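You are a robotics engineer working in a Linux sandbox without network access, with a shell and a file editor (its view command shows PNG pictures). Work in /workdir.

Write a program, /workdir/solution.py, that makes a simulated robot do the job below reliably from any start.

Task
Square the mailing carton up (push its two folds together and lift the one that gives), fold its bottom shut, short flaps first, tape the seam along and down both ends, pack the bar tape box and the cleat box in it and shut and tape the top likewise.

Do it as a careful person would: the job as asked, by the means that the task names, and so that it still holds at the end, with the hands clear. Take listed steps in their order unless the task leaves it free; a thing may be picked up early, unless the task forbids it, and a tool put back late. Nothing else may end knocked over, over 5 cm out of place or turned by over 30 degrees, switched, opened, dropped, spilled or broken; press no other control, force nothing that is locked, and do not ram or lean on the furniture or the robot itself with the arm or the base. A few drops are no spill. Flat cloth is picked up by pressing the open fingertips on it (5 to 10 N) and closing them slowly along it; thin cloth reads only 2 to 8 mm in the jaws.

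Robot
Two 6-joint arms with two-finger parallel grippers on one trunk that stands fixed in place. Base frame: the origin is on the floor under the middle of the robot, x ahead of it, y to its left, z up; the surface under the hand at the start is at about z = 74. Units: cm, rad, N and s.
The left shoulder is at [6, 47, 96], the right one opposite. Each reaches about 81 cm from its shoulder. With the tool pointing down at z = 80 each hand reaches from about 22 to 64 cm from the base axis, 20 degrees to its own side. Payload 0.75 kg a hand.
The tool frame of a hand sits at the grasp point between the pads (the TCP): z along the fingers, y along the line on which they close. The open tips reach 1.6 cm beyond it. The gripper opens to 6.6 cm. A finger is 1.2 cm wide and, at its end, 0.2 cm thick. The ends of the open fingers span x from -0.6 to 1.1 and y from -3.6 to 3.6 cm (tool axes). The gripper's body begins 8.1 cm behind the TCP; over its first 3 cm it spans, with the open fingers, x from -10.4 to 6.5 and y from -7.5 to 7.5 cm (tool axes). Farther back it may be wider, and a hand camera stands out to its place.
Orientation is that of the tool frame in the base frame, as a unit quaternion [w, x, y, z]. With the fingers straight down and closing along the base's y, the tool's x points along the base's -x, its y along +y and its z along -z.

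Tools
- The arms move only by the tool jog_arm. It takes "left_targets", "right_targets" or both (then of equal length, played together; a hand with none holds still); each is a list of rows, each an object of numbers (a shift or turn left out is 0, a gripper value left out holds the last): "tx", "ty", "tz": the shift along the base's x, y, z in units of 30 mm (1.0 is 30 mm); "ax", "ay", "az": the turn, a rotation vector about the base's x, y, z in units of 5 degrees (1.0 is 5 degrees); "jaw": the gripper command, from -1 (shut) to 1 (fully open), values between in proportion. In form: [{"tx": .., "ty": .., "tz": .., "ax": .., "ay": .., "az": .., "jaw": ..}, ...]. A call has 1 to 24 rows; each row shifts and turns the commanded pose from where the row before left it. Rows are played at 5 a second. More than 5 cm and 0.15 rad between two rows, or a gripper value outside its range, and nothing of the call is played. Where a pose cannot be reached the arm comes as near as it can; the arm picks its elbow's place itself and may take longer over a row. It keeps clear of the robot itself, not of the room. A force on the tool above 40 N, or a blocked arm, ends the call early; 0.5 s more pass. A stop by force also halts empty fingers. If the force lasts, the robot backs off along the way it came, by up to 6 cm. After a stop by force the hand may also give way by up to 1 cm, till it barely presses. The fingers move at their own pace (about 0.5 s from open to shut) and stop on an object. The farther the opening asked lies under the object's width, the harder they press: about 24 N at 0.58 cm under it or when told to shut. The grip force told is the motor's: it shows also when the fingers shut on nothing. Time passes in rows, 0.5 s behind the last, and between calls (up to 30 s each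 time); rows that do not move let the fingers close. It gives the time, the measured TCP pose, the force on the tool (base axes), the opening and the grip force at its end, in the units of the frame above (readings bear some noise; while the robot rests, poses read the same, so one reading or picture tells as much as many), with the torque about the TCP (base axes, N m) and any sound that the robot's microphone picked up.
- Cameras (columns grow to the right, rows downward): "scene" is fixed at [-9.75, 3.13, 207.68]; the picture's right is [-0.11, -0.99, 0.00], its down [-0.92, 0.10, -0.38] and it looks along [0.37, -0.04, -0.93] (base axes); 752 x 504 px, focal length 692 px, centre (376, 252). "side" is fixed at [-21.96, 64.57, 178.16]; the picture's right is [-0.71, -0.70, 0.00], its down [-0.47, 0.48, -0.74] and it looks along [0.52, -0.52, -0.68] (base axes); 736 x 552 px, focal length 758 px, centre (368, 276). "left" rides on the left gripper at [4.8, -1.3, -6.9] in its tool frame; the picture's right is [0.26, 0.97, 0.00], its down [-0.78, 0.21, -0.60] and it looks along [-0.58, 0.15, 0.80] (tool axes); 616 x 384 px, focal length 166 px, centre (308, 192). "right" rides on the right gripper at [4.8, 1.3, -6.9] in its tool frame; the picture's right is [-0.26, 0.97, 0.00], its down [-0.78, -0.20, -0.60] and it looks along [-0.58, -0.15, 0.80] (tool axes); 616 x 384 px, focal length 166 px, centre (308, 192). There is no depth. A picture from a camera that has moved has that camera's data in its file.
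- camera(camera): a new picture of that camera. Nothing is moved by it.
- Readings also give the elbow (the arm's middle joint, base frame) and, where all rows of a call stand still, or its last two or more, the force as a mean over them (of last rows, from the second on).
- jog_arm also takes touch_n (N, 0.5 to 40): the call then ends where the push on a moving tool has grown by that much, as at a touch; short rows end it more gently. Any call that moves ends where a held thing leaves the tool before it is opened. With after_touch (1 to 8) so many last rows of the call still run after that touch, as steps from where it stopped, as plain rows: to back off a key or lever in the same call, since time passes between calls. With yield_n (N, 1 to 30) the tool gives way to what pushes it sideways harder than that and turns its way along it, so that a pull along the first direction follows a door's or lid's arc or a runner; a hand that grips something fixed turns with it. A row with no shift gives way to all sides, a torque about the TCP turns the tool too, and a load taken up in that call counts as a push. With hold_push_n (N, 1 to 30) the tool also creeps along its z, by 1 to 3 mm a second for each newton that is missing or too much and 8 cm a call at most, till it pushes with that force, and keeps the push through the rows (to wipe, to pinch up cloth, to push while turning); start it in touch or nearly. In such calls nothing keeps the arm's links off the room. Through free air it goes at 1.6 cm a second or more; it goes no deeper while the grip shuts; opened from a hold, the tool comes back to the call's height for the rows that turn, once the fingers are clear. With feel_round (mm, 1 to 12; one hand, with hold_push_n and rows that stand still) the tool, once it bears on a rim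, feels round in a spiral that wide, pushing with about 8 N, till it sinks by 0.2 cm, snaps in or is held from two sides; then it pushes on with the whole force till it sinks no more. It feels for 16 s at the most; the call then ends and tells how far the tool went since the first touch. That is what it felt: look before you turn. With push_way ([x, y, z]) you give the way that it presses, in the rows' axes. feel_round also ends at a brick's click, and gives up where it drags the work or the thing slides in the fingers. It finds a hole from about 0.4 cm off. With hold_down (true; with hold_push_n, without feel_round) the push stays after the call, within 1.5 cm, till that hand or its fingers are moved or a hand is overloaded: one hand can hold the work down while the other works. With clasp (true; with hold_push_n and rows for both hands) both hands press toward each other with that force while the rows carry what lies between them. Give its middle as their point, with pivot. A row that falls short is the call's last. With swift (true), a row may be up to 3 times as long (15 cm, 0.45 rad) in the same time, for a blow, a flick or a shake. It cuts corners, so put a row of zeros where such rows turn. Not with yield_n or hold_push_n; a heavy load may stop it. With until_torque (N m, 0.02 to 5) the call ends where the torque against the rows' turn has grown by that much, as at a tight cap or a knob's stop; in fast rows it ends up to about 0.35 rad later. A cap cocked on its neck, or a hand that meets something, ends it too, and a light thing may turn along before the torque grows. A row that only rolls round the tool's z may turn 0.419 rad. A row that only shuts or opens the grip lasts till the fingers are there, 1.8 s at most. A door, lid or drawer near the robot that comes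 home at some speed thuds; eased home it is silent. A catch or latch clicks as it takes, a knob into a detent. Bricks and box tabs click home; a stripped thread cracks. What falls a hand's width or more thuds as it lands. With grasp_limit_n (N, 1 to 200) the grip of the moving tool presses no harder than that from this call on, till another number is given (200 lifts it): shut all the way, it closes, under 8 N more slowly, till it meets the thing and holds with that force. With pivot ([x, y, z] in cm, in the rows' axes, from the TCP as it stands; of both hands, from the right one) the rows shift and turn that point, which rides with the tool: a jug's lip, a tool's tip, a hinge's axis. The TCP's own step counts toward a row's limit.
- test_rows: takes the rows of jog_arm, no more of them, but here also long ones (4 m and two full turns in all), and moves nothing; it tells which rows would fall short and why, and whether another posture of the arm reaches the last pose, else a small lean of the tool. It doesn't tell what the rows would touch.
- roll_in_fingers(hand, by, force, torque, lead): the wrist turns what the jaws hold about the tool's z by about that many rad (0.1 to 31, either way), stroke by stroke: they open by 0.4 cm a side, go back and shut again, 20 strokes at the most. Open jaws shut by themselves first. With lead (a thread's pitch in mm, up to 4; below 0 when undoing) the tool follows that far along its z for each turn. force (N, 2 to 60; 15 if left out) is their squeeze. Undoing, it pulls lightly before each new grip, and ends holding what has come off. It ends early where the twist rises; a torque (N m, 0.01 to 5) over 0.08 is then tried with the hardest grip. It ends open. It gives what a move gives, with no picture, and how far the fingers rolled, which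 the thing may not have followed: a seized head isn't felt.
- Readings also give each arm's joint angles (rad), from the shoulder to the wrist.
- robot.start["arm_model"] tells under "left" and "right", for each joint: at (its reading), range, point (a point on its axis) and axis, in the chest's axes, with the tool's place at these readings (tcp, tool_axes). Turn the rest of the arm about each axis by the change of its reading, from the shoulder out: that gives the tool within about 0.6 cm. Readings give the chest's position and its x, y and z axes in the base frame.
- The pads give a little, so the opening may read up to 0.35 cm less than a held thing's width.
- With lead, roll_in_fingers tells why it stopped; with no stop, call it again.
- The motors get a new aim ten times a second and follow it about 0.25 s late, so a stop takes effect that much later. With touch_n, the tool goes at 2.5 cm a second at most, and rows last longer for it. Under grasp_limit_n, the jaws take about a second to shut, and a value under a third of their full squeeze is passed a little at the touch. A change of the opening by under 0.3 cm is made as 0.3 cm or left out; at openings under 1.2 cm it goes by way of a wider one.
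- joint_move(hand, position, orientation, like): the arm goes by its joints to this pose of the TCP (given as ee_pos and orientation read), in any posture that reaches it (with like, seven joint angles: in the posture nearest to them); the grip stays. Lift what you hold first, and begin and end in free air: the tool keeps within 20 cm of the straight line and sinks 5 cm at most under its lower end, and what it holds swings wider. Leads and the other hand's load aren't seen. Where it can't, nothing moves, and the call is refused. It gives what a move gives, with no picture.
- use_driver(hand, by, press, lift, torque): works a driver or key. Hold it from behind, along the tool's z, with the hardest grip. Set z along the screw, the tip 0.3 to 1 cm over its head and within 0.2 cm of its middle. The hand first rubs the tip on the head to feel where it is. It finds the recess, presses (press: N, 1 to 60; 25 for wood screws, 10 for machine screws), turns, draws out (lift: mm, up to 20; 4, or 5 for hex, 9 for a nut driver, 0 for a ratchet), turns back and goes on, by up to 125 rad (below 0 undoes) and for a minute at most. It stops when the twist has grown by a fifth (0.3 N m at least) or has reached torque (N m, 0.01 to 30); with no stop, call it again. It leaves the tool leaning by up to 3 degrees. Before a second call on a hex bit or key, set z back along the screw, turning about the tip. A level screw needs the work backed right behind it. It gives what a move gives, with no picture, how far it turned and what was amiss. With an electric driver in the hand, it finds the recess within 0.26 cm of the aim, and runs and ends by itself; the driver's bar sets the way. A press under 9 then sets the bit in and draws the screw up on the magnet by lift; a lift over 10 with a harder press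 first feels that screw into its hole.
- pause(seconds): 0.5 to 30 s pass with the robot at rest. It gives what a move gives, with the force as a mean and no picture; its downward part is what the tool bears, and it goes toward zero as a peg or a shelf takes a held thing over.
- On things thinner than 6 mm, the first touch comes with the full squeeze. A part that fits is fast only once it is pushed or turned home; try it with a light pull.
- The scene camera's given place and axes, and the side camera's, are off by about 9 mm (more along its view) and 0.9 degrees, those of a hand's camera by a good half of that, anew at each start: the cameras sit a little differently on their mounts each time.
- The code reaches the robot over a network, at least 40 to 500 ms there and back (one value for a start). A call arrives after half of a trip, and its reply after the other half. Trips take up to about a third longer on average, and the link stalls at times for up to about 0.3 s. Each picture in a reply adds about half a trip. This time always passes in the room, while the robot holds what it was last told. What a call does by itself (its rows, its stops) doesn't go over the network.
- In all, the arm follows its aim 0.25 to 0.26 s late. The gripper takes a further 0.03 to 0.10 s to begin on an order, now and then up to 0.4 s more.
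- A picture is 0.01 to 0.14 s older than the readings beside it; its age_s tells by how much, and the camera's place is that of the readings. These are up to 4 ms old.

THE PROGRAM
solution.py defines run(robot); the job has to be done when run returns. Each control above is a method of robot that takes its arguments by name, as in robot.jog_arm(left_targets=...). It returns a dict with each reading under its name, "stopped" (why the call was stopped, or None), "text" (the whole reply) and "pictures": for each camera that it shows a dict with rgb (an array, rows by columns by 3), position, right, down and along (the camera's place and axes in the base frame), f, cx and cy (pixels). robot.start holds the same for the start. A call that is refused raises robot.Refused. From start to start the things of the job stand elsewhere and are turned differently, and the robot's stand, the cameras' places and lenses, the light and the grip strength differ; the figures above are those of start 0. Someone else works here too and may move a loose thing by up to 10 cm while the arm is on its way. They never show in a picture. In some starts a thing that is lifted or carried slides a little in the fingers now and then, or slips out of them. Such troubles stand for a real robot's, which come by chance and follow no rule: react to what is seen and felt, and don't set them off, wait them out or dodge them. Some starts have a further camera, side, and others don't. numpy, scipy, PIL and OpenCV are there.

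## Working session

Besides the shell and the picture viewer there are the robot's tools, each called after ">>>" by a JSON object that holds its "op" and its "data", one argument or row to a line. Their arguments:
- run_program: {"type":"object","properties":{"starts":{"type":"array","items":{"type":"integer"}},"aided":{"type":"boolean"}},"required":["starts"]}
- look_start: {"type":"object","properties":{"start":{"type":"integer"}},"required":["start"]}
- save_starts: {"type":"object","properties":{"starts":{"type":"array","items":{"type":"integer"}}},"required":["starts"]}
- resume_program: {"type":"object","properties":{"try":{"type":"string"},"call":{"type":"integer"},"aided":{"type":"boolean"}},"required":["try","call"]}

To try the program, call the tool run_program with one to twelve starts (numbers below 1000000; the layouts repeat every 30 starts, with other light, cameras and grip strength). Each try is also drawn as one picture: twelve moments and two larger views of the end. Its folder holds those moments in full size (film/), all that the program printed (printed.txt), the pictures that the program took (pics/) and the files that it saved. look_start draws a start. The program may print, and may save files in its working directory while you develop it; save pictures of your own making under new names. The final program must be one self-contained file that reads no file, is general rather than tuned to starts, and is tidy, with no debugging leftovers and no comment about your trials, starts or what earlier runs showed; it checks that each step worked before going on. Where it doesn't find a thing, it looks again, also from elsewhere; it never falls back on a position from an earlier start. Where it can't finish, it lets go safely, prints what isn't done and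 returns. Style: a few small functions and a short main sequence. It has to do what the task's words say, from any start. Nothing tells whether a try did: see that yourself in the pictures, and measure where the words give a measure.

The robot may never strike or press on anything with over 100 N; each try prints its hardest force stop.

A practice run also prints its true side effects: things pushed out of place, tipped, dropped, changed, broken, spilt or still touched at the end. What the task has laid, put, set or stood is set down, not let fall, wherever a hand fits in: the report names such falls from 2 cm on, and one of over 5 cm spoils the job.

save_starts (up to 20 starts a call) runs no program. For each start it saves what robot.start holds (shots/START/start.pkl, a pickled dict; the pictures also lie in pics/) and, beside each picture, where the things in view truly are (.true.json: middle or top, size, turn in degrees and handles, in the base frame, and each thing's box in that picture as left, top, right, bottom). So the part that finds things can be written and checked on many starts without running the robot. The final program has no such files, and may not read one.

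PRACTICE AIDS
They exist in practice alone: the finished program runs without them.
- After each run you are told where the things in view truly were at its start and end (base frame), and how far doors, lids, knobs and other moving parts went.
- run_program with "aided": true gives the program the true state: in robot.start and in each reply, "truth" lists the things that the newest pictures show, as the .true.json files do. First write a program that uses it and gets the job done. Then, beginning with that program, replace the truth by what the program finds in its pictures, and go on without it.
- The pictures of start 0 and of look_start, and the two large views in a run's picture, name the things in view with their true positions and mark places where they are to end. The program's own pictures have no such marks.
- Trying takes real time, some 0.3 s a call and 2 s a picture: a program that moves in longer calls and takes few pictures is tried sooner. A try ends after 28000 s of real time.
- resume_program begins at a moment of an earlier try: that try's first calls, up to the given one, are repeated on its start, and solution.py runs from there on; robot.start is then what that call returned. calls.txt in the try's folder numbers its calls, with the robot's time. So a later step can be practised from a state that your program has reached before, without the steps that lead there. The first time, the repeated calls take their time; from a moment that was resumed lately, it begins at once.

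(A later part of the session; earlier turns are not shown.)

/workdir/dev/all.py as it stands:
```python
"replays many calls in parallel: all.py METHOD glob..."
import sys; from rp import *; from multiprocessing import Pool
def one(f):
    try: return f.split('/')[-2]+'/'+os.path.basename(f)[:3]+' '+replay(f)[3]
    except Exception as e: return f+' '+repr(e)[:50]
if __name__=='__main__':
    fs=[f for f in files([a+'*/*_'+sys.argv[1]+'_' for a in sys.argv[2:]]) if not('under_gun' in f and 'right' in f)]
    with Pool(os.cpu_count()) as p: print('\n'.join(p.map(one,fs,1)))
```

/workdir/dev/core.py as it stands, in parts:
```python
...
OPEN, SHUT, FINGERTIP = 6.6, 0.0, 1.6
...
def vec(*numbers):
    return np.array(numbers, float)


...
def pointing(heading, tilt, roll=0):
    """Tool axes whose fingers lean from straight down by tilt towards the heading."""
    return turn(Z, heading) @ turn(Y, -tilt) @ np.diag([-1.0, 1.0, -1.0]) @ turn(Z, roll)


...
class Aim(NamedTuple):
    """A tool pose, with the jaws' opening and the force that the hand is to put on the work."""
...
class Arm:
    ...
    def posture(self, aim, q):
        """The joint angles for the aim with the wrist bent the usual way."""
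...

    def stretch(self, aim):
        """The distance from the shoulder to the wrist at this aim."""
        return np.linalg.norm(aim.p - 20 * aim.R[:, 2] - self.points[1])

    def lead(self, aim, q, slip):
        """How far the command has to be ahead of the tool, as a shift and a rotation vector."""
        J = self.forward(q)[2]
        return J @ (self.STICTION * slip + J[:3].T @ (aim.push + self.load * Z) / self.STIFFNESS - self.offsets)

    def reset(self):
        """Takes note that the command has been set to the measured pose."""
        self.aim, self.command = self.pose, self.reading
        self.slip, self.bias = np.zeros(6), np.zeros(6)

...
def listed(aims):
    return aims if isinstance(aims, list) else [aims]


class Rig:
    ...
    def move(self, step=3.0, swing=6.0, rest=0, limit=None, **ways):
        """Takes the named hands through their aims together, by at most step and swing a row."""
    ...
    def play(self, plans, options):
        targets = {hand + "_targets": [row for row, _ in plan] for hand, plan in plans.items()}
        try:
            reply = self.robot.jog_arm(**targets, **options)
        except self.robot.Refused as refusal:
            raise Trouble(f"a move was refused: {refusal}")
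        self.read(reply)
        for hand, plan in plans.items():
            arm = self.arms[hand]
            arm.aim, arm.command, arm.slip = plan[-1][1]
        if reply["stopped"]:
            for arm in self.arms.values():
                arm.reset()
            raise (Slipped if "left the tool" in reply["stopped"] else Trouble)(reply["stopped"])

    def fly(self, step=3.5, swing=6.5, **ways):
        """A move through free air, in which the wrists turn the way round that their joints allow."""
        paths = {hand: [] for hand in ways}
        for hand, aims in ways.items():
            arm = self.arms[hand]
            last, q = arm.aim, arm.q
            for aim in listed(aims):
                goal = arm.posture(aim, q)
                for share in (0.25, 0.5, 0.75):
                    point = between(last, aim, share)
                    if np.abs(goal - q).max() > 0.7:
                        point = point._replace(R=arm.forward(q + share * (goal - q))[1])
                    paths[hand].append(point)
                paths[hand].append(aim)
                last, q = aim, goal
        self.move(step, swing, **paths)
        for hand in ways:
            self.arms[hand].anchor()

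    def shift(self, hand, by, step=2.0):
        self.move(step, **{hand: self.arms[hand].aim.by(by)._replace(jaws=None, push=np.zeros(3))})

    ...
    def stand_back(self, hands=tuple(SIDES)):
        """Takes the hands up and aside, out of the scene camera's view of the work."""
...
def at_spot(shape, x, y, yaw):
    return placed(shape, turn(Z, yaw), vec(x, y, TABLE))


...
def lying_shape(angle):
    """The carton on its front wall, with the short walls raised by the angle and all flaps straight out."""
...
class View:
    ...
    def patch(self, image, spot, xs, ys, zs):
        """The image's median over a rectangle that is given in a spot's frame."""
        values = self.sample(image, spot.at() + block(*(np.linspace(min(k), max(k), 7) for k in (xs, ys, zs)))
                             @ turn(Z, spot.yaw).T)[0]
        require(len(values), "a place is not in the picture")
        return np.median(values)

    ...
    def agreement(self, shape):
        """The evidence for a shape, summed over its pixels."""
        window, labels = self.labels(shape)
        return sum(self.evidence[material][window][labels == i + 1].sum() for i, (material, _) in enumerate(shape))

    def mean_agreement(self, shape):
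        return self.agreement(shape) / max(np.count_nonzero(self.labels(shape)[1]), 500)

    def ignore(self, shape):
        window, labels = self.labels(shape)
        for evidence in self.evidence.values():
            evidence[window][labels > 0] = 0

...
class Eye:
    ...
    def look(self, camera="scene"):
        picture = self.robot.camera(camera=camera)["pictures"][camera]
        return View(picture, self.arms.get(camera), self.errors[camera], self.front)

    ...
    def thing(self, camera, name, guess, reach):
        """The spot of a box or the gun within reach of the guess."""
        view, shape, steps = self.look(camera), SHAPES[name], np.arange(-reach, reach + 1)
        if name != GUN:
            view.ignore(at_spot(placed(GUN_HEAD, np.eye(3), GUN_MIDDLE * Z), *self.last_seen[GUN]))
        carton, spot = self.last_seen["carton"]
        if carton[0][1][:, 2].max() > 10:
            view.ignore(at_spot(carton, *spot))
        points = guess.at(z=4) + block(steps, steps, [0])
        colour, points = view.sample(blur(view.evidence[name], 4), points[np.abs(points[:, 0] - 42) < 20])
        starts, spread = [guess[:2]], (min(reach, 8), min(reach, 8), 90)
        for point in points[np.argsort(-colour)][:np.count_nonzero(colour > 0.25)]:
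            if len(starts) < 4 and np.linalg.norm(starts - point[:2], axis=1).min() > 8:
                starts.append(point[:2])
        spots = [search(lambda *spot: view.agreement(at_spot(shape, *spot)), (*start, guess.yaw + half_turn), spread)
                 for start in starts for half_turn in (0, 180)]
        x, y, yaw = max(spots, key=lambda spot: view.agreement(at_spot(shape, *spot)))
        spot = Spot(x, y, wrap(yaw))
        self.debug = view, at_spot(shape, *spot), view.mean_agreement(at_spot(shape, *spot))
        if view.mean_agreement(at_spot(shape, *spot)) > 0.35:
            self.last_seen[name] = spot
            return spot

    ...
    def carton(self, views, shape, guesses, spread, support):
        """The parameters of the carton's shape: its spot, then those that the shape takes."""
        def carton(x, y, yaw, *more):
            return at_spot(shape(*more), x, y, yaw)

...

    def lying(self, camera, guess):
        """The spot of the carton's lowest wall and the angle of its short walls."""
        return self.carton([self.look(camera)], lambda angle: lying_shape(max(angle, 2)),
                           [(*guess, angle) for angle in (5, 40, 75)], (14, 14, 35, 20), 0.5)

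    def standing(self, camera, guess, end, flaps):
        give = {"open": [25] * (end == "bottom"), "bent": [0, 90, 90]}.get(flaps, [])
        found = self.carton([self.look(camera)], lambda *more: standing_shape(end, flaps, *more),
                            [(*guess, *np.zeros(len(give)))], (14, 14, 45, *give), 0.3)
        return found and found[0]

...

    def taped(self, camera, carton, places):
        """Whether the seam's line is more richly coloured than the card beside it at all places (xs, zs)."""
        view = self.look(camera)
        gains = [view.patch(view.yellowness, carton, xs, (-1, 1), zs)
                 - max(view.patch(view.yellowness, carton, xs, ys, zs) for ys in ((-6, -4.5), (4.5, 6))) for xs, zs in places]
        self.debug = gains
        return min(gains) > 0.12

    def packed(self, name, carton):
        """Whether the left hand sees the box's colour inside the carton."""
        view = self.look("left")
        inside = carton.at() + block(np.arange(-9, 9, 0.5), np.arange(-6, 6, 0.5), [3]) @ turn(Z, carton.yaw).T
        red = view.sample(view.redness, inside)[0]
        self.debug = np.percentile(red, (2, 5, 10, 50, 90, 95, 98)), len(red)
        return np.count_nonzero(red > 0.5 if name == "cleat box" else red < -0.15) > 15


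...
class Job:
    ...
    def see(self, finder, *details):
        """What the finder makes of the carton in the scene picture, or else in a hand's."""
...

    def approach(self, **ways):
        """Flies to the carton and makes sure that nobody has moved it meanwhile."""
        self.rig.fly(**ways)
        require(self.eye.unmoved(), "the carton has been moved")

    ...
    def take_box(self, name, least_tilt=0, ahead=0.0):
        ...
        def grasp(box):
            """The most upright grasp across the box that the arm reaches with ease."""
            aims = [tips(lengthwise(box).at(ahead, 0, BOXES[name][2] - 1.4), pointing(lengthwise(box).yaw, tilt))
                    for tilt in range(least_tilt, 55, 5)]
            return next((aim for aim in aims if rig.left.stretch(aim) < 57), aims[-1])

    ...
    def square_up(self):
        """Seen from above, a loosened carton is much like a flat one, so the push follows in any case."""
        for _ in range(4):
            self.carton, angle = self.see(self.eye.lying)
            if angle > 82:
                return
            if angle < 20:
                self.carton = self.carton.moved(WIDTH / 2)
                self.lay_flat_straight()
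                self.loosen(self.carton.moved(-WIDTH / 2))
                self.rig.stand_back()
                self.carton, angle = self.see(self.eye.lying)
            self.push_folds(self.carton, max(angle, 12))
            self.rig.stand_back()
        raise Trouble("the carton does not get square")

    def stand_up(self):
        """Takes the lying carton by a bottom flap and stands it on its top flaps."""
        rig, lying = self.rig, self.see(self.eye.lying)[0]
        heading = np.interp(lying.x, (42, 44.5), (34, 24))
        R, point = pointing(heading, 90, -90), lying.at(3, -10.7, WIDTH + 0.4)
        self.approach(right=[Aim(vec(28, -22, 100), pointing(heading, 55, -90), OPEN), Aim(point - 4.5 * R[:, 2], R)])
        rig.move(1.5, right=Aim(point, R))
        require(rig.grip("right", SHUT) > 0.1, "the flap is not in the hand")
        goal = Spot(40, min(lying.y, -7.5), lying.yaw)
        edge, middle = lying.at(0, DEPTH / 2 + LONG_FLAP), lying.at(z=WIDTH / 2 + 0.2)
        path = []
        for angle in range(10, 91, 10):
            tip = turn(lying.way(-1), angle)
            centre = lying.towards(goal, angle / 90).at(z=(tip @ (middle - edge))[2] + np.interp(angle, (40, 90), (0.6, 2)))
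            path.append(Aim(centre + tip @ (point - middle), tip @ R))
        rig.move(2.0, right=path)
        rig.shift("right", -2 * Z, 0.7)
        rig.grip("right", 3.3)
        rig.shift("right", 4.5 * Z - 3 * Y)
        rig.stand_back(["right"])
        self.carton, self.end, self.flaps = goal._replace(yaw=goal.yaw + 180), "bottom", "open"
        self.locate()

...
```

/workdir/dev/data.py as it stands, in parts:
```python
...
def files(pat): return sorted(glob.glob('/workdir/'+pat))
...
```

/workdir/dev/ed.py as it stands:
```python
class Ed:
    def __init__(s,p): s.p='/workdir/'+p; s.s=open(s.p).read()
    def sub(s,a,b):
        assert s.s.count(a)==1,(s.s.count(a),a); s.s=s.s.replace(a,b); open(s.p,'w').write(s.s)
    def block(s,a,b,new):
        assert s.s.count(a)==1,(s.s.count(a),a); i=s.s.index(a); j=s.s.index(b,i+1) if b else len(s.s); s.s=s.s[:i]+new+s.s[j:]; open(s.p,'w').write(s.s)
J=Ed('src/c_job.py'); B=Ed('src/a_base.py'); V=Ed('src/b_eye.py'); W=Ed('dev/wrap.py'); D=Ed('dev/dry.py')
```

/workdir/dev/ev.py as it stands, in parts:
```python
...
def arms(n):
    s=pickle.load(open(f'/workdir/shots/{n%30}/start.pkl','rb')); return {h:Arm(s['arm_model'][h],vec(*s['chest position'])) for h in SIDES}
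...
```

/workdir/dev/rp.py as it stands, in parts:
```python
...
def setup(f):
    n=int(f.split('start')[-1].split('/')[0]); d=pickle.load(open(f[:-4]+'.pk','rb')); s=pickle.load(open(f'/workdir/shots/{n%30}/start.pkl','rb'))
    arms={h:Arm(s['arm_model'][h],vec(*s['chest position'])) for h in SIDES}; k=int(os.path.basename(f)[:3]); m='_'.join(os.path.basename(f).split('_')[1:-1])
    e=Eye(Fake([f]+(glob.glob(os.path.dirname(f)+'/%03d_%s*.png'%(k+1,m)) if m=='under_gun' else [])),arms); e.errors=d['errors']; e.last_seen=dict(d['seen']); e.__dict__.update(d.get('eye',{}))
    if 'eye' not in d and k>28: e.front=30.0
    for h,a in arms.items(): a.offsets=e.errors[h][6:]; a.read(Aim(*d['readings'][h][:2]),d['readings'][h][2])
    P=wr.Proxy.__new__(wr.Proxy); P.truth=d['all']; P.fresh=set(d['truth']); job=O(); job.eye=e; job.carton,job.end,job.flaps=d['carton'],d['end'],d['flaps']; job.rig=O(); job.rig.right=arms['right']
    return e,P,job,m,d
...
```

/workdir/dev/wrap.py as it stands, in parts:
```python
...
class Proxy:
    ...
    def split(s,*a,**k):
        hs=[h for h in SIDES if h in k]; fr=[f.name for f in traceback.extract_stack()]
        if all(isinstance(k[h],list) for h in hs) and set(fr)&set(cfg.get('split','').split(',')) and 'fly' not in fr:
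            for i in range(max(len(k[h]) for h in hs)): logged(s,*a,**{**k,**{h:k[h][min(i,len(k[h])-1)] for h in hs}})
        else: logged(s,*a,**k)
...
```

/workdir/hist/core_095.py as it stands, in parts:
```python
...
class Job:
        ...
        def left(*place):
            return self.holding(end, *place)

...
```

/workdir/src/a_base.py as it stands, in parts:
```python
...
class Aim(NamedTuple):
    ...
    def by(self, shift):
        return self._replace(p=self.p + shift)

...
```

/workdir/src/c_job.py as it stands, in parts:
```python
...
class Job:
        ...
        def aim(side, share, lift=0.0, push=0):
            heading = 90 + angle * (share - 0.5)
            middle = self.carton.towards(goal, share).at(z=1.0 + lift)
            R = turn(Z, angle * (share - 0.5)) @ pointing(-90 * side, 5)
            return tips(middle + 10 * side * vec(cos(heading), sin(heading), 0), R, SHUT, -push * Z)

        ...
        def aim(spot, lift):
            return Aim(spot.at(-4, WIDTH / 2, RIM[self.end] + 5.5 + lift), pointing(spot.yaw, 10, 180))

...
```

```bash
cd /workdir && python3 dev/all.py thing 10[4-9] 11 > /tmp/before.txt; cat dev/cmp.py; PYTHONPATH=dev python3 - <<'E'
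from ed import *
V.block('    def taped(self','    def packed(','''    def taped(self, camera, carton, places):
        """Whether at all places (xs, zs) the seam is yellower than the card beside it or, in glare, pinker."""
        view = self.look(camera)

        def gain(image, xs, zs):
            middle, *beside = (view.patch(image, carton, xs, ys, zs) for ys in ((-1, 1), (-6, -4.5), (4.5, 6)))
            return middle - max(beside)

        pinkness = np.maximum(view.light + view.redness, -0.4)
        gains = [max(gain(view.yellowness, *place), gain(pinkness, *place)) for place in places]
        self.debug = gains
        return min(gains) > 0.1

''')
V.sub("x, y, yaw = max(spots, key=lambda spot: view.agreement(at_spot(shape, *spot)))","x, y, yaw = max(spots, key=lambda spot: view.mean_agreement(at_spot(shape, *spot)))")
V.sub('''        return self.carton([self.look(camera)], lambda angle: lying_shape(max(angle, 2)),''','''        return self.carton([self.look(name) for name in sorted({camera, "scene"})], lambda angle: lying_shape(max(angle, 2)),''')
B.block('    def stretch(self, aim):','    def lead(','''    def to_wrist(self, aim):
        """The way from the shoulder to the wrist at this aim."""
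        return aim.p - 20 * aim.R[:, 2] - self.points[1]

    def within_reach(self, aim, reach=59.3):
        """The aim, drawn towards the shoulder if the arm would be all but straight there."""
        return aim.by(self.to_wrist(aim) * min(0, reach / np.linalg.norm(self.to_wrist(aim)) - 1))

''')
J.sub("if rig.left.stretch(aim) < 57)","if np.linalg.norm(rig.left.to_wrist(aim)) < 56.5)")
B.sub('''            for aim in listed(aims):
                goal = arm.posture(aim, q)''','''            for aim in map(arm.within_reach, listed(aims)):
                goal = arm.posture(aim, q)''')
B.sub("paths[hand].append(point)","paths[hand].append(arm.within_reach(point))")
B.sub('''        self.move(step, **{hand: self.arms[hand].aim.by(by)._replace(jaws=None, push=np.zeros(3))})''','''        arm = self.arms[hand]
        self.move(step, **{hand: arm.within_reach(arm.aim.by(by))._replace(jaws=None, push=np.zeros(3))})''')
B.sub('''        if reply["stopped"]:
            for arm in self.arms.values():
                arm.reset()
            raise (Slipped if "left the tool" in reply["stopped"] else Trouble)(reply["stopped"])''','''        stopped = reply["stopped"] or next((reply[key] for key in reply if "out of reach" in key), None)
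        if stopped:
            for arm in self.arms.values():
                arm.reset()
            raise (Slipped if "left the tool" in stopped else Trouble)(stopped)''')
E
python3 dev/all.py thing 10[4-9] 11 > /tmp/after.txt; python3 dev/cmp.py; python3 dev/all.py taped 10[4-9] 11 | awk '{print $2, $3}' | python3 -c "
import sys
v=sorted((min(map(float,l.split()[1].split(','))),l.split()[0]) for l in sys.stdin); print(v[:30])"; grep SHORT runs/10[45]_start20/log.txt
```

```text
import re,sys,numpy as np
def load(f):
    o={}
    for l in open(f):
        w=l.split(); q=re.search(r' q(-?[\d.]+)',l); e=re.search(r' e\(([^)]*)\)',l)
        if q: o[w[0]]=(w[1]+w[2],float(q.group(1)),[float(x) for x in e.group(1).split(',')] if e else None)
    return o
a,b=load('/tmp/before.txt'),load('/tmp/after.txt')
for k in a:
    (n,q,e),(_,r,f)=a[k],b[k]
    if min(q,r)<0.35 or (e is None)!=(f is None) or e and (np.abs(np.subtract(e,f))>(.3,.3,2)).any(): print(k,n,q,r,e,f)
for n in sorted({v[0] for v in a.values()}):
    for o in a,b:
        E=np.array([v[2] for v in o.values() if v[0]==n and v[2]]); print(n,len(E),'q%.2f'%np.mean([v[1] for v in o.values() if v[0]==n]),np.round(np.sqrt((E**2).mean(0)),2),end='  ')
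    print()
Still running in the background as job /tmp/bash_jobs.1000/7d21a733209e (pid 4445).
```

```bash
tail -n +14 /tmp/bash_jobs.1000/7d21a733209e/stdout | cut -c1-900; cat /tmp/bash_jobs.1000/7d21a733209e/stderr; nproc; cd /workdir; sed -n '/^== bar/,/^== short2/p' runs/117_start3/log.txt | cut -c1-150 | head -14
```

```text
        E=np.array([v[2] for v in o.values() if v[0]==n and v[2]]); print(n,len(E),'q%.2f'%np.mean([v[1] for v in o.values() if v[0]==n]),np.round(np.sqrt((E**2).mean(0)),2),end='  ')
    print()
104_start20/031 rtap 0.52 0.89 [-0.4, -0.3, -0.6] [-18.9, -7.9, 177.6]
105_start20/189 rtap 0.31 0.31 None None
105_start20/196 rtap 0.97 0.97 [-0.4, 0.1, 0.5] [5.1, 4.5, -160.4]
105_start20/265 rtap 0.97 0.98 [-0.4, 0.1, 0.1] [4.5, 5.0, -148.9]
106_start20/193 rtap 0.96 0.97 [-0.4, 0.1, 0.5] [4.8, 4.9, -152.6]
106_start20/269 rtap 0.96 0.97 [-0.4, 0.2, 0.2] [4.7, 5.0, -152.1]
106_start20/310 lcle 0.02 0.02 None None
106_start20/316 lcle 0.13 0.15 None None
106_start20/398 rtap 0.97 0.97 [-0.4, 0.1, -0.0] [3.9, 5.3, -138.9]
106_start20/474 rtap 0.97 0.98 [-0.4, 0.1, 0.2] [4.2, 5.2, -144.0]
107_start13/031 rtap 0.59 0.78 [0.6, 0.2, 0.3] [-19.3, -6.4, 176.3]
107_start13/215 rtap 0.96 0.97 [1.0, 0.3, 0.9] [7.6, 0.4, 130.8]
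107_start21/031 rtap 0.5 0.88 [0.3, 0.2, -0.3] [-16.6, -5.7, -179.7]
107_start21/032 sbar 0.75 0.75 [-0.7, 0.4, 2.6] [-0.8, 0.5, -0.8]
107_start21/204 rtap 0.96 0.96 [0.5, 0.3, 0.8] [5.4, 5.0, -138.4]
107_start21/212 rtap 0.79 0.8 [0.5, 0.4, 1.0] [3.3, 5.4, -102.9]
107_start21/238 rtap 0.95 0.97 [0.5, 0.3, 0.3] [7.2, 2.9, 177.1]
107_start21/246 rtap 0.96 0.98 [0.5, 0.3, 0.3] [7.0, 0.1, 131.4]
107_start21/267 rtap 0.94 0.97 [0.4, 0.4, 1.5] [5.6, 4.9, -145.2]
107_start21/274 rtap 0.79 0.81 [0.5, 0.3, 1.0] [5.4, 5.0, -138.3]
108_start13/031 rtap 0.6 0.74 [0.6, 0.3, 0.2] [-19.5, -6.3, 175.8]
108_start13/194 rtap 0.97 0.97 [1.1, 0.3, 0.8] [7.7, 2.9, 171.7]
108_start13/256 rtap 0.97 0.98 [1.2, 0.3, 0.8] [7.6, 0.1, 125.8]
108_start13/361 rtap 0.97 0.98 [1.2, 0.3, 0.7] [7.7, 0.4, 130.5]
108_start13/421 rtap 0.97 0.98 [1.1, 0.2, 1.3] [7.6, 0.3, 131.5]
108_start51/029 stap 0.81 0.94 [0.5, 0.4, 0.7] [-16.5, -5.8, -178.8]
108_start51/031 rtap 0.51 0.88 [0.3, 0.2, -0.1] [-16.5, -5.7, 180.0]
108_start51/168 rtap 0.98 0.98 [0.4, 0.3, 0.6] [6.8, 3.7, -169.3]
108_start51/226 rtap 0.96 0.97 [0.4, 0.3, 0.8] [5.7, 4.7, -143.9]
108_start51/371 rtap 0.98 0.98 [0.4, 0.2, 0.5] [6.7, 3.7, -165.7]
108_start51/431 rtap 0.96 0.97 [0.4, 0.3, 1.2] [5.5, 4.8, -141.4]
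109_start1/031 rtap 0.59 0.83 [0.2, -0.1, 0.1] [-18.7, -8.1, 176.5]
109_start2/040 scle 0.2 0.2 None None
109_start9/031 rtap 0.51 0.84 [0.4, 0.1, -0.4] [-17.3, -6.6, 178.7]
109_start9/177 rtap 0.97 0.98 [0.7, 0.4, 0.6] [5.6, 5.2, -142.2]
109_start9/238 rtap 0.96 0.98 [0.7, 0.5, 0.7] [6.2, 4.9, -153.4]
109_start9/344 rtap 0.97 0.98 [0.7, 0.4, 0.7] [6.8, 4.3, -166.4]
109_start9/368 stap 0.83 0.85 [0.6, 0.2, 0.3] [6.0, -0.0, 96.9]
109_start9/372 rtap 0.96 0.96 [0.6, 0.5, 1.3] [6.7, 4.2, 162.2]
109_start9/432 rtap 0.96 0.98 [0.7, 0.4, 0.9] [7.2, 0.4, 127.9]
110_start1/031 rtap 0.59 0.83 [0.2, -0.2, -0.0] [-18.6, -8.2, 176.7]
110_start1/176 rtap 0.95 0.95 [0.3, 0.1, 0.9] [5.4, 5.0, -151.7]
110_start1/237 rtap 0.94 0.95 [0.4, 0.1, 0.3] [5.3, 5.0, -148.9]
110_start1/343 rtap 0.96 0.96 [0.3, 0.0, 0.2] [5.9, 4.6, -160.8]
110_start2/182 rtap 0.96 0.97 [1.9, 0.7, 1.1] [7.9, 4.5, 162.6]
110_start2/244 rtap 0.96 0.97 [1.8, 0.8, 2.1] [8.1, 3.8, 150.9]
110_start2/350 rtap 0.96 0.97 [1.8, 0.8, 2.0] [7.9, 4.5, 162.0]
110_start2/410 rtap 0.96 0.97 [1.8, 0.8, 2.1] [8.0, 4.1, 155.1]
113_start60/031 rtap 0.55 0.91 [0.1, 0.1, -0.4] [-17.8, -8.0, 178.8]
117_start0/031 rtap 0.55 0.9 [0.1, 0.2, -0.0] [-17.5, -7.9, 178.7]
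117_start0/179 rtap 0.96 0.97 [0.3, 0.4, 0.7] [5.3, 5.3, -150.9]
117_start0/240 rtap 0.96 0.96 [0.3, 0.4, 0.7] [5.3, 5.3, -150.6]
117_start0/264 rtap 0.97 0.98 [0.3, 0.4, 0.7] [4.7, 5.6, -139.4]
117_start0/325 rtap 0.96 0.97 [0.3, 0.4, 0.2] [5.3, 5.3, -150.1]
117_start0/349 rtap 0.97 0.98 [0.3, 0.4, 0.3] [5.0, 5.5, -144.2]
117_start0/410 rtap 0.96 0.96 [0.3, 0.4, 0.8] [5.3, 5.3, -150.2]
117_start0/434 rtap 0.97 0.98 [0.3, 0.3, 0.7] [5.3, 5.2, -150.6]
117_start0/495 rtap 0.96 0.97 [0.3, 0.4, 0.9] [5.6, 5.1, -155.7]
117_start3/031 rtap 0.58 0.82 [0.5, -0.3, -0.5] [-18.3, -8.7, 177.3]
117_start3/243 rtap 0.96 0.96 [0.5, 0.0, 0.5] [5.4, 5.0, -151.0]
117_start3/426 rtap 0.96 0.96 [0.6, 0.0, 0.7] [5.3, 5.1, -147.8]
117_start4/031 rtap 0.58 0.87 [0.2, -0.0, -0.2] [-18.1, -8.7, 177.4]
117_start4/177 rtap 0.95 0.95 [0.4, 0.1, 0.5] [7.1, 1.7, 143.1]
117_start4/236 rtap 0.95 0.96 [0.4, 0.2, 0.2] [5.5, 5.0, -156.7]
117_start4/342 rtap 0.96 0.96 [0.3, 0.2, 0.0] [5.6, 5.0, -158.1]
117_start4/402 rtap 0.95 0.96 [0.3, 0.2, 0.6] [5.0, 5.3, -148.6]
117_start6/029 stap 0.76 0.86 [0.4, 0.2, 0.5] [-16.4, -6.5, -179.0]
117_start6/031 rtap 0.57 0.89 [0.2, 0.0, -0.1] [-18.1, -6.4, 178.4]
117_start6/036 lcle 0.42 0.63 [-1.4, -18.4, -74.2] [0.1, -0.3, -0.4]
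117_start6/039 lcle 0.19 0.2 None None
117_start6/227 rtap 0.96 0.96 [0.5, 0.2, 0.5] [7.0, 0.2, 130.3]
117_start6/288 rtap 0.96 0.96 [0.5, 0.1, 0.2] [7.1, 2.8, 172.4]
117_start6/394 rtap 0.96 0.97 [0.4, 0.2, 0.1] [6.9, 0.1, 128.7]
117_start6/454 rtap 0.95 0.96 [0.4, 0.2, 0.3] [5.7, 4.8, -148.6]
117_start7/031 rtap 0.54 0.87 [-0.5, 0.0, -0.7] [-18.9, -9.5, 176.1]
117_start7/178 rtap 0.96 0.97 [-0.1, 0.2, 0.0] [6.5, 2.1, 142.0]
117_start7/239 rtap 0.97 0.98 [-0.2, 0.3, -0.1] [4.4, 5.5, -149.8]
117_start7/345 rtap 0.94 0.94 [-0.2, 0.2, -0.3] [3.6, 5.8, -135.7]
117_start7/404 rtap 0.96 0.97 [-0.1, 0.3, -0.2] [4.3, 5.7, -145.4]
117_start8/051 lbar 0.17 0.17 None None
lbar 87 q0.71 [ 0.46  0.36 19.24]  lbar 87 q0.71 [ 0.46  0.36 19.24]  
lcle 91 q0.68 [0.43 2.01 7.8 ]  lcle 91 q0.68 [0.4  0.55 0.52]  
rtap 119 q0.87 [0.82 0.45 9.22]  rtap 119 q0.91 [  7.5    3.97 118.3 ]  
sbar 19 q0.75 [0.31 0.26 0.87]  sbar 19 q0.75 [0.32 0.27 0.67]  
scle 23 q0.76 [0.32 0.35 0.94]  scle 23 q0.76 [0.32 0.35 0.94]  
stap 19 q0.76 [0.67 0.34 1.06]  stap 19 q0.78 [ 5.55  2.02 62.16]  
[(-0.1, 'False'), (-0.09, 'False'), (0.0, 'False'), (0.0, 'False'), (0.0, 'False'), (0.0, 'False'), (0.0, 'False'), (0.02, 'False'), (0.16, 'True'), (0.16, 'True'), (0.17, 'True'), (0.17, 'True'), (0.19, 'True'), (0.19, 'True'), (0.26, 'True'), (0.29, 'True'), (0.31, 'True'), (0.33, 'True'), (0.37, 'True'), (0.39, 'True'), (0.39, 'True'), (0.39, 'True'), (0.41, 'True'), (0.41, 'True'), (0.43, 'True'), (0.44, 'True'), (0.44, 'True'), (0.44, 'True'), (0.45, 'True'), (0.45, 'True')]
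runs/104_start20/log.txt:  SHORT 129 right row 5 (row 5: the arm would meet the robot's body; short by 0.9 cm and 0.087 rad)
runs/104_start20/log.txt:  SHORT 131 right row 1 (row 1: the arm would meet the robot's body; short by 1.3 cm and 0.07 rad)
runs/104_start20/log.txt:  SHORT 144 right row 6 (row 6: the arm would meet the robot's body; short by 1.0 cm and 0.07 rad)
runs/104_start20/log.txt:  SHORT 146 right row 3 (row 3: the arm would meet the robot's body; short by 0.4 cm and 0.105 rad)
runs/104_start20/log.txt:  SHORT 155 right row 8 (row 8: joint 5 at its end (1 is at the shoulder); short by 0.4 cm and 0.105 rad)
runs/104_start20/log.txt:  SHORT 156 right row 2 (row 2: joint 5 at its end (1 is at the shoulder); short by 0.8 cm and 0.105 rad)
runs/104_start20/log.txt:  SHORT 161 right row 7 (row 7: the arm would meet the robot's body; short by 0.2 cm and 0.052 rad)
runs/105_start20/log.txt:  SHORT 278 left  row 8 (row 8: the arm is stretched; short by 0.8 cm and 0.0 rad)
2
== bar 298 t 687.5 real 820
   299 standing q0.99 (40.0,-0.7,90.7) e(0.4,0.3,0.7) w87 -0,-0,0,?
   301 thing l bar q0.76 (51.5,28.1,-88.9) e(-0.2,0.2,-0.9)
   303 thing l bar q0.66 (51.6,28.1,-89.0) e(-0.1,0.2,-1.0)
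  TROUBLE 305 [('<lambda>', 1312), ('pack_box', 1291), ('take_box', 869), ('require', 42)]
bar: the bar tape box is not in the hand
   314 standing q1.03 (40.0,-0.7,90.9) e(0.4,0.3,0.9) w87 -0,-0,0,?
   316 thing l bar q0.40 (60.0,27.6,-87.8) e(0.2,-0.0,0.2)
   319 thing l bar q0.75 (59.8,27.8,-88.0) e(-0.0,0.2,0.0)
   321 thing l bar q0.67 (59.7,27.9,-88.5) e(-0.1,0.3,-0.5)
   326 unmoved True 0.54,0.56 (0.1,-0.0,-0.4)
   333 packed True -0.94,-0.79,-0.61,0.17,0.45,0.70,0.79 791 [40.4, 0.3, 77.1] 4 [41.8, -5.0, 76.2] 0
== short2 334 t 768.8 real 906
```

```bash
cd /workdir && PYTHONPATH=dev python3 - <<'E'
from ed import *
V.sub("key=lambda spot: view.mean_agreement(at_spot(shape, *spot)))","key=lambda spot: view.agreement(at_spot(shape, *spot)))")
V.sub('''        if carton[0][1][:, 2].max() > 10:
            view.ignore(at_spot(carton, *spot))
''','''        view.ignore(at_spot(carton, *spot))
''')
E
cat > /tmp/a.py <<'E'
import sys; sys.path.insert(0,'/workdir/dev')
from all import *
fs=[f for f in files(['10[789]*/0[0-7]*_thing_','11[07]*/0[0-7]*_thing_'])]
with Pool(2) as p: print('\n'.join(p.map(one,fs,1)))
E
cp /tmp/before.txt /tmp/before_all.txt; timeout 570 python3 /tmp/a.py > /tmp/after.txt; cut -d' ' -f1 /tmp/after.txt > /tmp/keys; grep -F -f /tmp/keys /tmp/before_all.txt > /tmp/before.txt; python3 dev/cmp.py | tail -30
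```

```text
109_start2/040 scle 0.2 0.2 None None
117_start6/036 lcle 0.42 0.63 [-1.4, -18.4, -74.2] [0.1, -0.3, -0.4]
117_start6/039 lcle 0.19 0.17 None None
117_start8/051 lbar 0.17 0.17 None None
lbar 51 q0.71 [ 0.53  0.35 25.12]  lbar 51 q0.71 [ 0.53  0.35 25.12]  
lcle 60 q0.69 [0.45 2.46 9.59]  lcle 60 q0.69 [0.41 0.64 0.53]  
rtap 16 q0.55 [0.69 0.28 0.37]  rtap 16 q0.55 [0.69 0.28 0.37]  
sbar 17 q0.75 [0.32 0.27 0.91]  sbar 17 q0.75 [0.32 0.26 0.9 ]  
scle 20 q0.76 [0.34 0.37 0.89]  scle 20 q0.76 [0.34 0.37 0.89]  
stap 16 q0.76 [0.71 0.35 1.14]  stap 16 q0.76 [0.71 0.35 1.14]  
```

```bash
cd /workdir && PYTHONPATH=dev python3 - <<'E'
from ed import *
J.sub('''    def approach(self, **ways):''','''    def locate_lying(self):
        """Finds the lying carton and tells its short walls' angle; from above alone, steep ones look alike."""
        found = self.see(self.eye.lying)
        if found[1] > 55:
            self.rig.fly(right=Aim(vec(28, -22, 100), pointing(30, 55, -90), OPEN))
            found = self.eye.lying("right", found[0]) or found
            self.rig.stand_back(["right"])
        self.carton, angle = found
        return angle

    def approach(self, **ways):''')
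J.sub('''            self.carton, angle = self.see(self.eye.lying)
            if angle > 82:''','''            angle = self.locate_lying()
            if angle > 82:''')
J.sub('''                self.carton, angle = self.see(self.eye.lying)
            self.push_folds''','''                angle = self.locate_lying()
            self.push_folds''')
J.sub('''        rig, lying = self.rig, self.see(self.eye.lying)[0]
''','''        self.locate_lying()
        rig, lying = self.rig, self.carton
''')
V.block('    def lying(self','    def standing(','''    def lying(self, camera, guess):
        """The spot of the carton's lowest wall and the angle of its short walls."""
        views = [self.look(name) for name in sorted({camera, "scene"})]
        return self.carton(views, lambda angle: lying_shape(max(angle, 2)),
                           [(*guess, angle) for angle in (5, 40, 75)], (14, 14, 35, 20), 0.5)

''')
E
sed -i "s/ if m=='under_gun' else/ if m=='under_gun' or m=='lying' and 'right' in f else/" dev/rp.py; dev/prep from=117_start6:square call=137 to=short1
```

```text
resume 117_start6 call 79
```

>>> {"op": "resume_program", "data": {
  "try": "117_start6",
  "call": 137,
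  "aided": true
}}

```text
start 6: the program ran to its end; ended at 448 s after 21 calls; force stops 0; side effects: none; picture: runs/118_start6/film.png
truly, at the start (base frame, cm): bar tape box middle [52.0, 12.0, 76.5], turned -90.0 degrees; mailing carton inside top [40.5, -13.0, 81.3], turned -90.0 degrees; cleat box middle [38.5, 6.8, 75.5], turned 5.0 degrees; mailing carton back bottom flap middle [36.4, -27.0, 75.1], turned to 0.0 degrees (shut 90.0, open 0.0); mailing carton right bottom flap middle [36.8, -30.0, 74.4], turned to -0.0 degrees (shut 90.0, open 0.0); mailing carton front bottom flap middle [36.4, -13.0, 74.2], turned to 0.0 degrees (shut 90.0, open 0.0); mailing carton back wall middle [45.0, -27.0, 75.1], turned to 178.0 degrees (shut 90.0, open 0.0); mailing carton left bottom flap middle [36.8, -10.0, 74.8], turned to 0.0 degrees (shut 90.0, open 0.0); mailing carton right wall middle [45.0, -30.0, 74.4], turned to 2.0 degrees (shut 90.0, open 0.0); mailing carton left wall middle [45.0, -10.0, 74.8], turned to 2.0 degrees (shut 90.0, open 0.0); mailing carton back top flap middle [53.6, -27.0, 75.1], turned to 0.0 degrees (shut 90.0, open 0.0); mailing carton right top flap middle [53.2, -30.0, 74.4], turned to -0.0 degrees (shut 90.0, open 0.0); mailing carton front top flap middle [53.6, -13.0, 74.2], turned to 0.0 degrees (shut 90.0, open 0.0); mailing carton left top flap middle [53.2, -10.0, 74.8], turned to 0.0 degrees (shut 90.0, open 0.0); red tape gun middle [46.0, -53.0, 76.9], turned 10.0 degrees
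truly, at the end (base frame, cm): mailing carton middle [32.6, -7.2, 86.1], turned -92.0 degrees; bar tape box middle [51.7, 27.9, 76.5], turned -91.0 degrees; mailing carton inside top [39.7, -7.5, 90.6], turned -92.0 degrees; cleat box middle [35.2, 27.7, 75.5], turned -91.0 degrees; mailing carton right bottom flap middle [39.3, -18.0, 94.4], turned to 1.2 degrees (shut 90.0, open 0.0); mailing carton right wall middle [39.3, -18.1, 86.1], turned to 86.7 degrees (shut 90.0, open 0.0); mailing carton front bottom flap middle [32.6, -7.2, 94.8], turned to 0.1 degrees (shut 90.0, open 0.0); red tape gun middle [46.0, -53.0, 76.9], turned 10.0 degrees; mailing carton right top flap middle [39.3, -18.1, 77.9], turned to -0.0 degrees (shut 90.0, open 0.0); mailing carton back bottom flap middle [46.9, -8.6, 94.8], turned to 0.3 degrees (shut 90.0, open 0.0); mailing carton back wall middle [46.9, -8.6, 86.1], turned to 93.3 degrees (shut 90.0, open 0.0); mailing carton left bottom flap middle [40.1, 2.3, 94.4], turned to 0.2 degrees (shut 90.0, open 0.0); mailing carton front top flap middle [32.6, -7.2, 77.5], turned to 1.1 degrees (shut 90.0, open 0.0); mailing carton left wall middle [40.1, 2.3, 86.1], turned to 86.7 degrees (shut 90.0, open 0.0); mailing carton back top flap middle [46.9, -8.6, 77.5], turned to 0.1 degrees (shut 90.0, open 0.0)
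truly, parts that move: mailing carton back bottom flap turns from 90 (shut) to 0 (open) degrees: 0 at the start, -1.8 to 2.5 on the way, 0.3 at the end; mailing carton right bottom flap turns from 90 (shut) to 0 (open) degrees: -0 at the start, -0 to 3.1 on the way, 1.2 at the end; mailing carton front bottom flap turns from 90 (shut) to 0 (open) degrees: 0 at the start, -1.5 to 0.2 on the way, 0.1 at the end; mailing carton back wall turns from 90 (shut) to 0 (open) degrees: 178 at the start, 45 to 178 on the way, 93.3 at the end; mailing carton left bottom flap turns from 90 (shut) to 0 (open) degrees: 0 at the start, 0 to 0.2 on the way, 0.2 at the end; mailing carton right wall turns from 90 (shut) to 0 (open) degrees: 2 at the start, 2 to 135 on the way, 86.7 at the end; mailing carton left wall turns from 90 (shut) to 0 (open) degrees: 2 at the start, 2 to 135 on the way, 86.7 at the end; mailing carton back top flap turns from 90 (shut) to 0 (open) degrees: 0 at the start, 0 to 0.1 on the way, 0.1 at the end
```

```bash
cd /workdir && dev/sum -a 118; python3 dev/rp.py -v '118*/*lying_right'
```

```text
##### 118_start6
square@137: | 138 ly q1.44 (46.8,-2.2,-92.2) a79/89 e(1.8,10.8,-2.2) | 141 ly q1.34 (46.8,-4.3,-91.8) a87/89
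stand@142: | 143 ly q1.44 (46.8,-2.2,-92.2) a79/89 e(0.3,2.7,-0.2) | 146 ly q1.36 (46.8,-4.3,-91.8) a87/89 | 150 unmoved True 1.33,1.33 (-0.1,-0.1,-0.5) | 158 standing q1.24 (39.8,-7.7,88.0) e(0.1,0.2,-0.0) w87 0,1,0,0 | end 158 real 104
118/140_lying_right q1.34 (46.8,-4.3,-91.8) e(0.3,0.6,0.2) a87/89 10.3s
118/145_lying_right q1.36 (46.8,-4.3,-91.8) e(0.3,0.6,0.2) a87/89 10.8s
```

View /workdir/m.png

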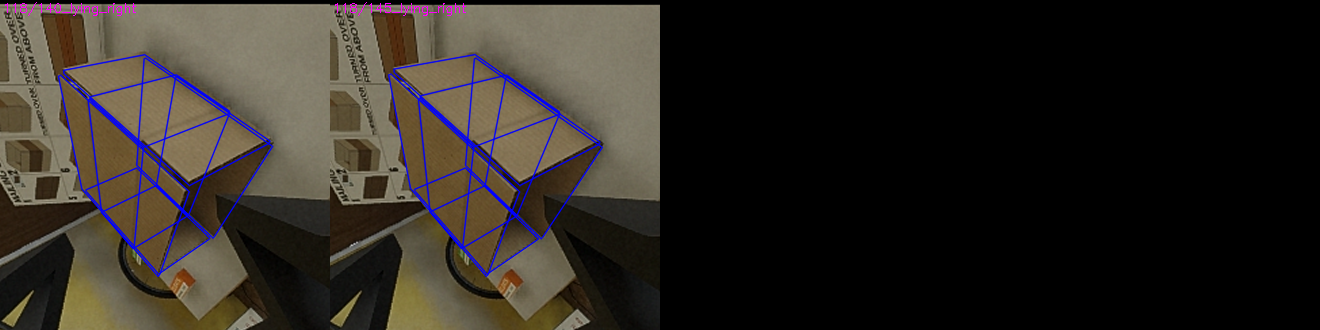

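```bash
cd /workdir && dev/prep tries=4; python3 dev/dry.py 1 8 14 20 2>&1 | tail -15 | cut -c1-170
```

```text
Traceback (most recent call last):
  File "/workdir/dev/dry.py", line 56, in <module>
    try: step()
         ~~~~^^
  File "/workdir/dev/core.py", line 1035, in stand_up
    self.locate_lying()
    ~~~~~~~~~~~~~~~~~^^
  File "/workdir/dev/core.py", line 804, in locate_lying
    found = self.eye.lying("right", found[0]) or found
            ~~~~~~~~~~~~~~^^^^^^^^^^^^^^^^^^^
  File "/workdir/dev/dry.py", line 36, in lying
    s.k+=1; return (g.moved(-7) if s.k==1 else Spot(g.x+U(-.7,.7),g.y+U(0,1.5),g.yaw+U(-4,4))),(2,12,75,90,90)[s.k-1]
                                                                                               ~~~~~~~~~~~~~~~^^^^^^^
IndexError: tuple index out of range
```

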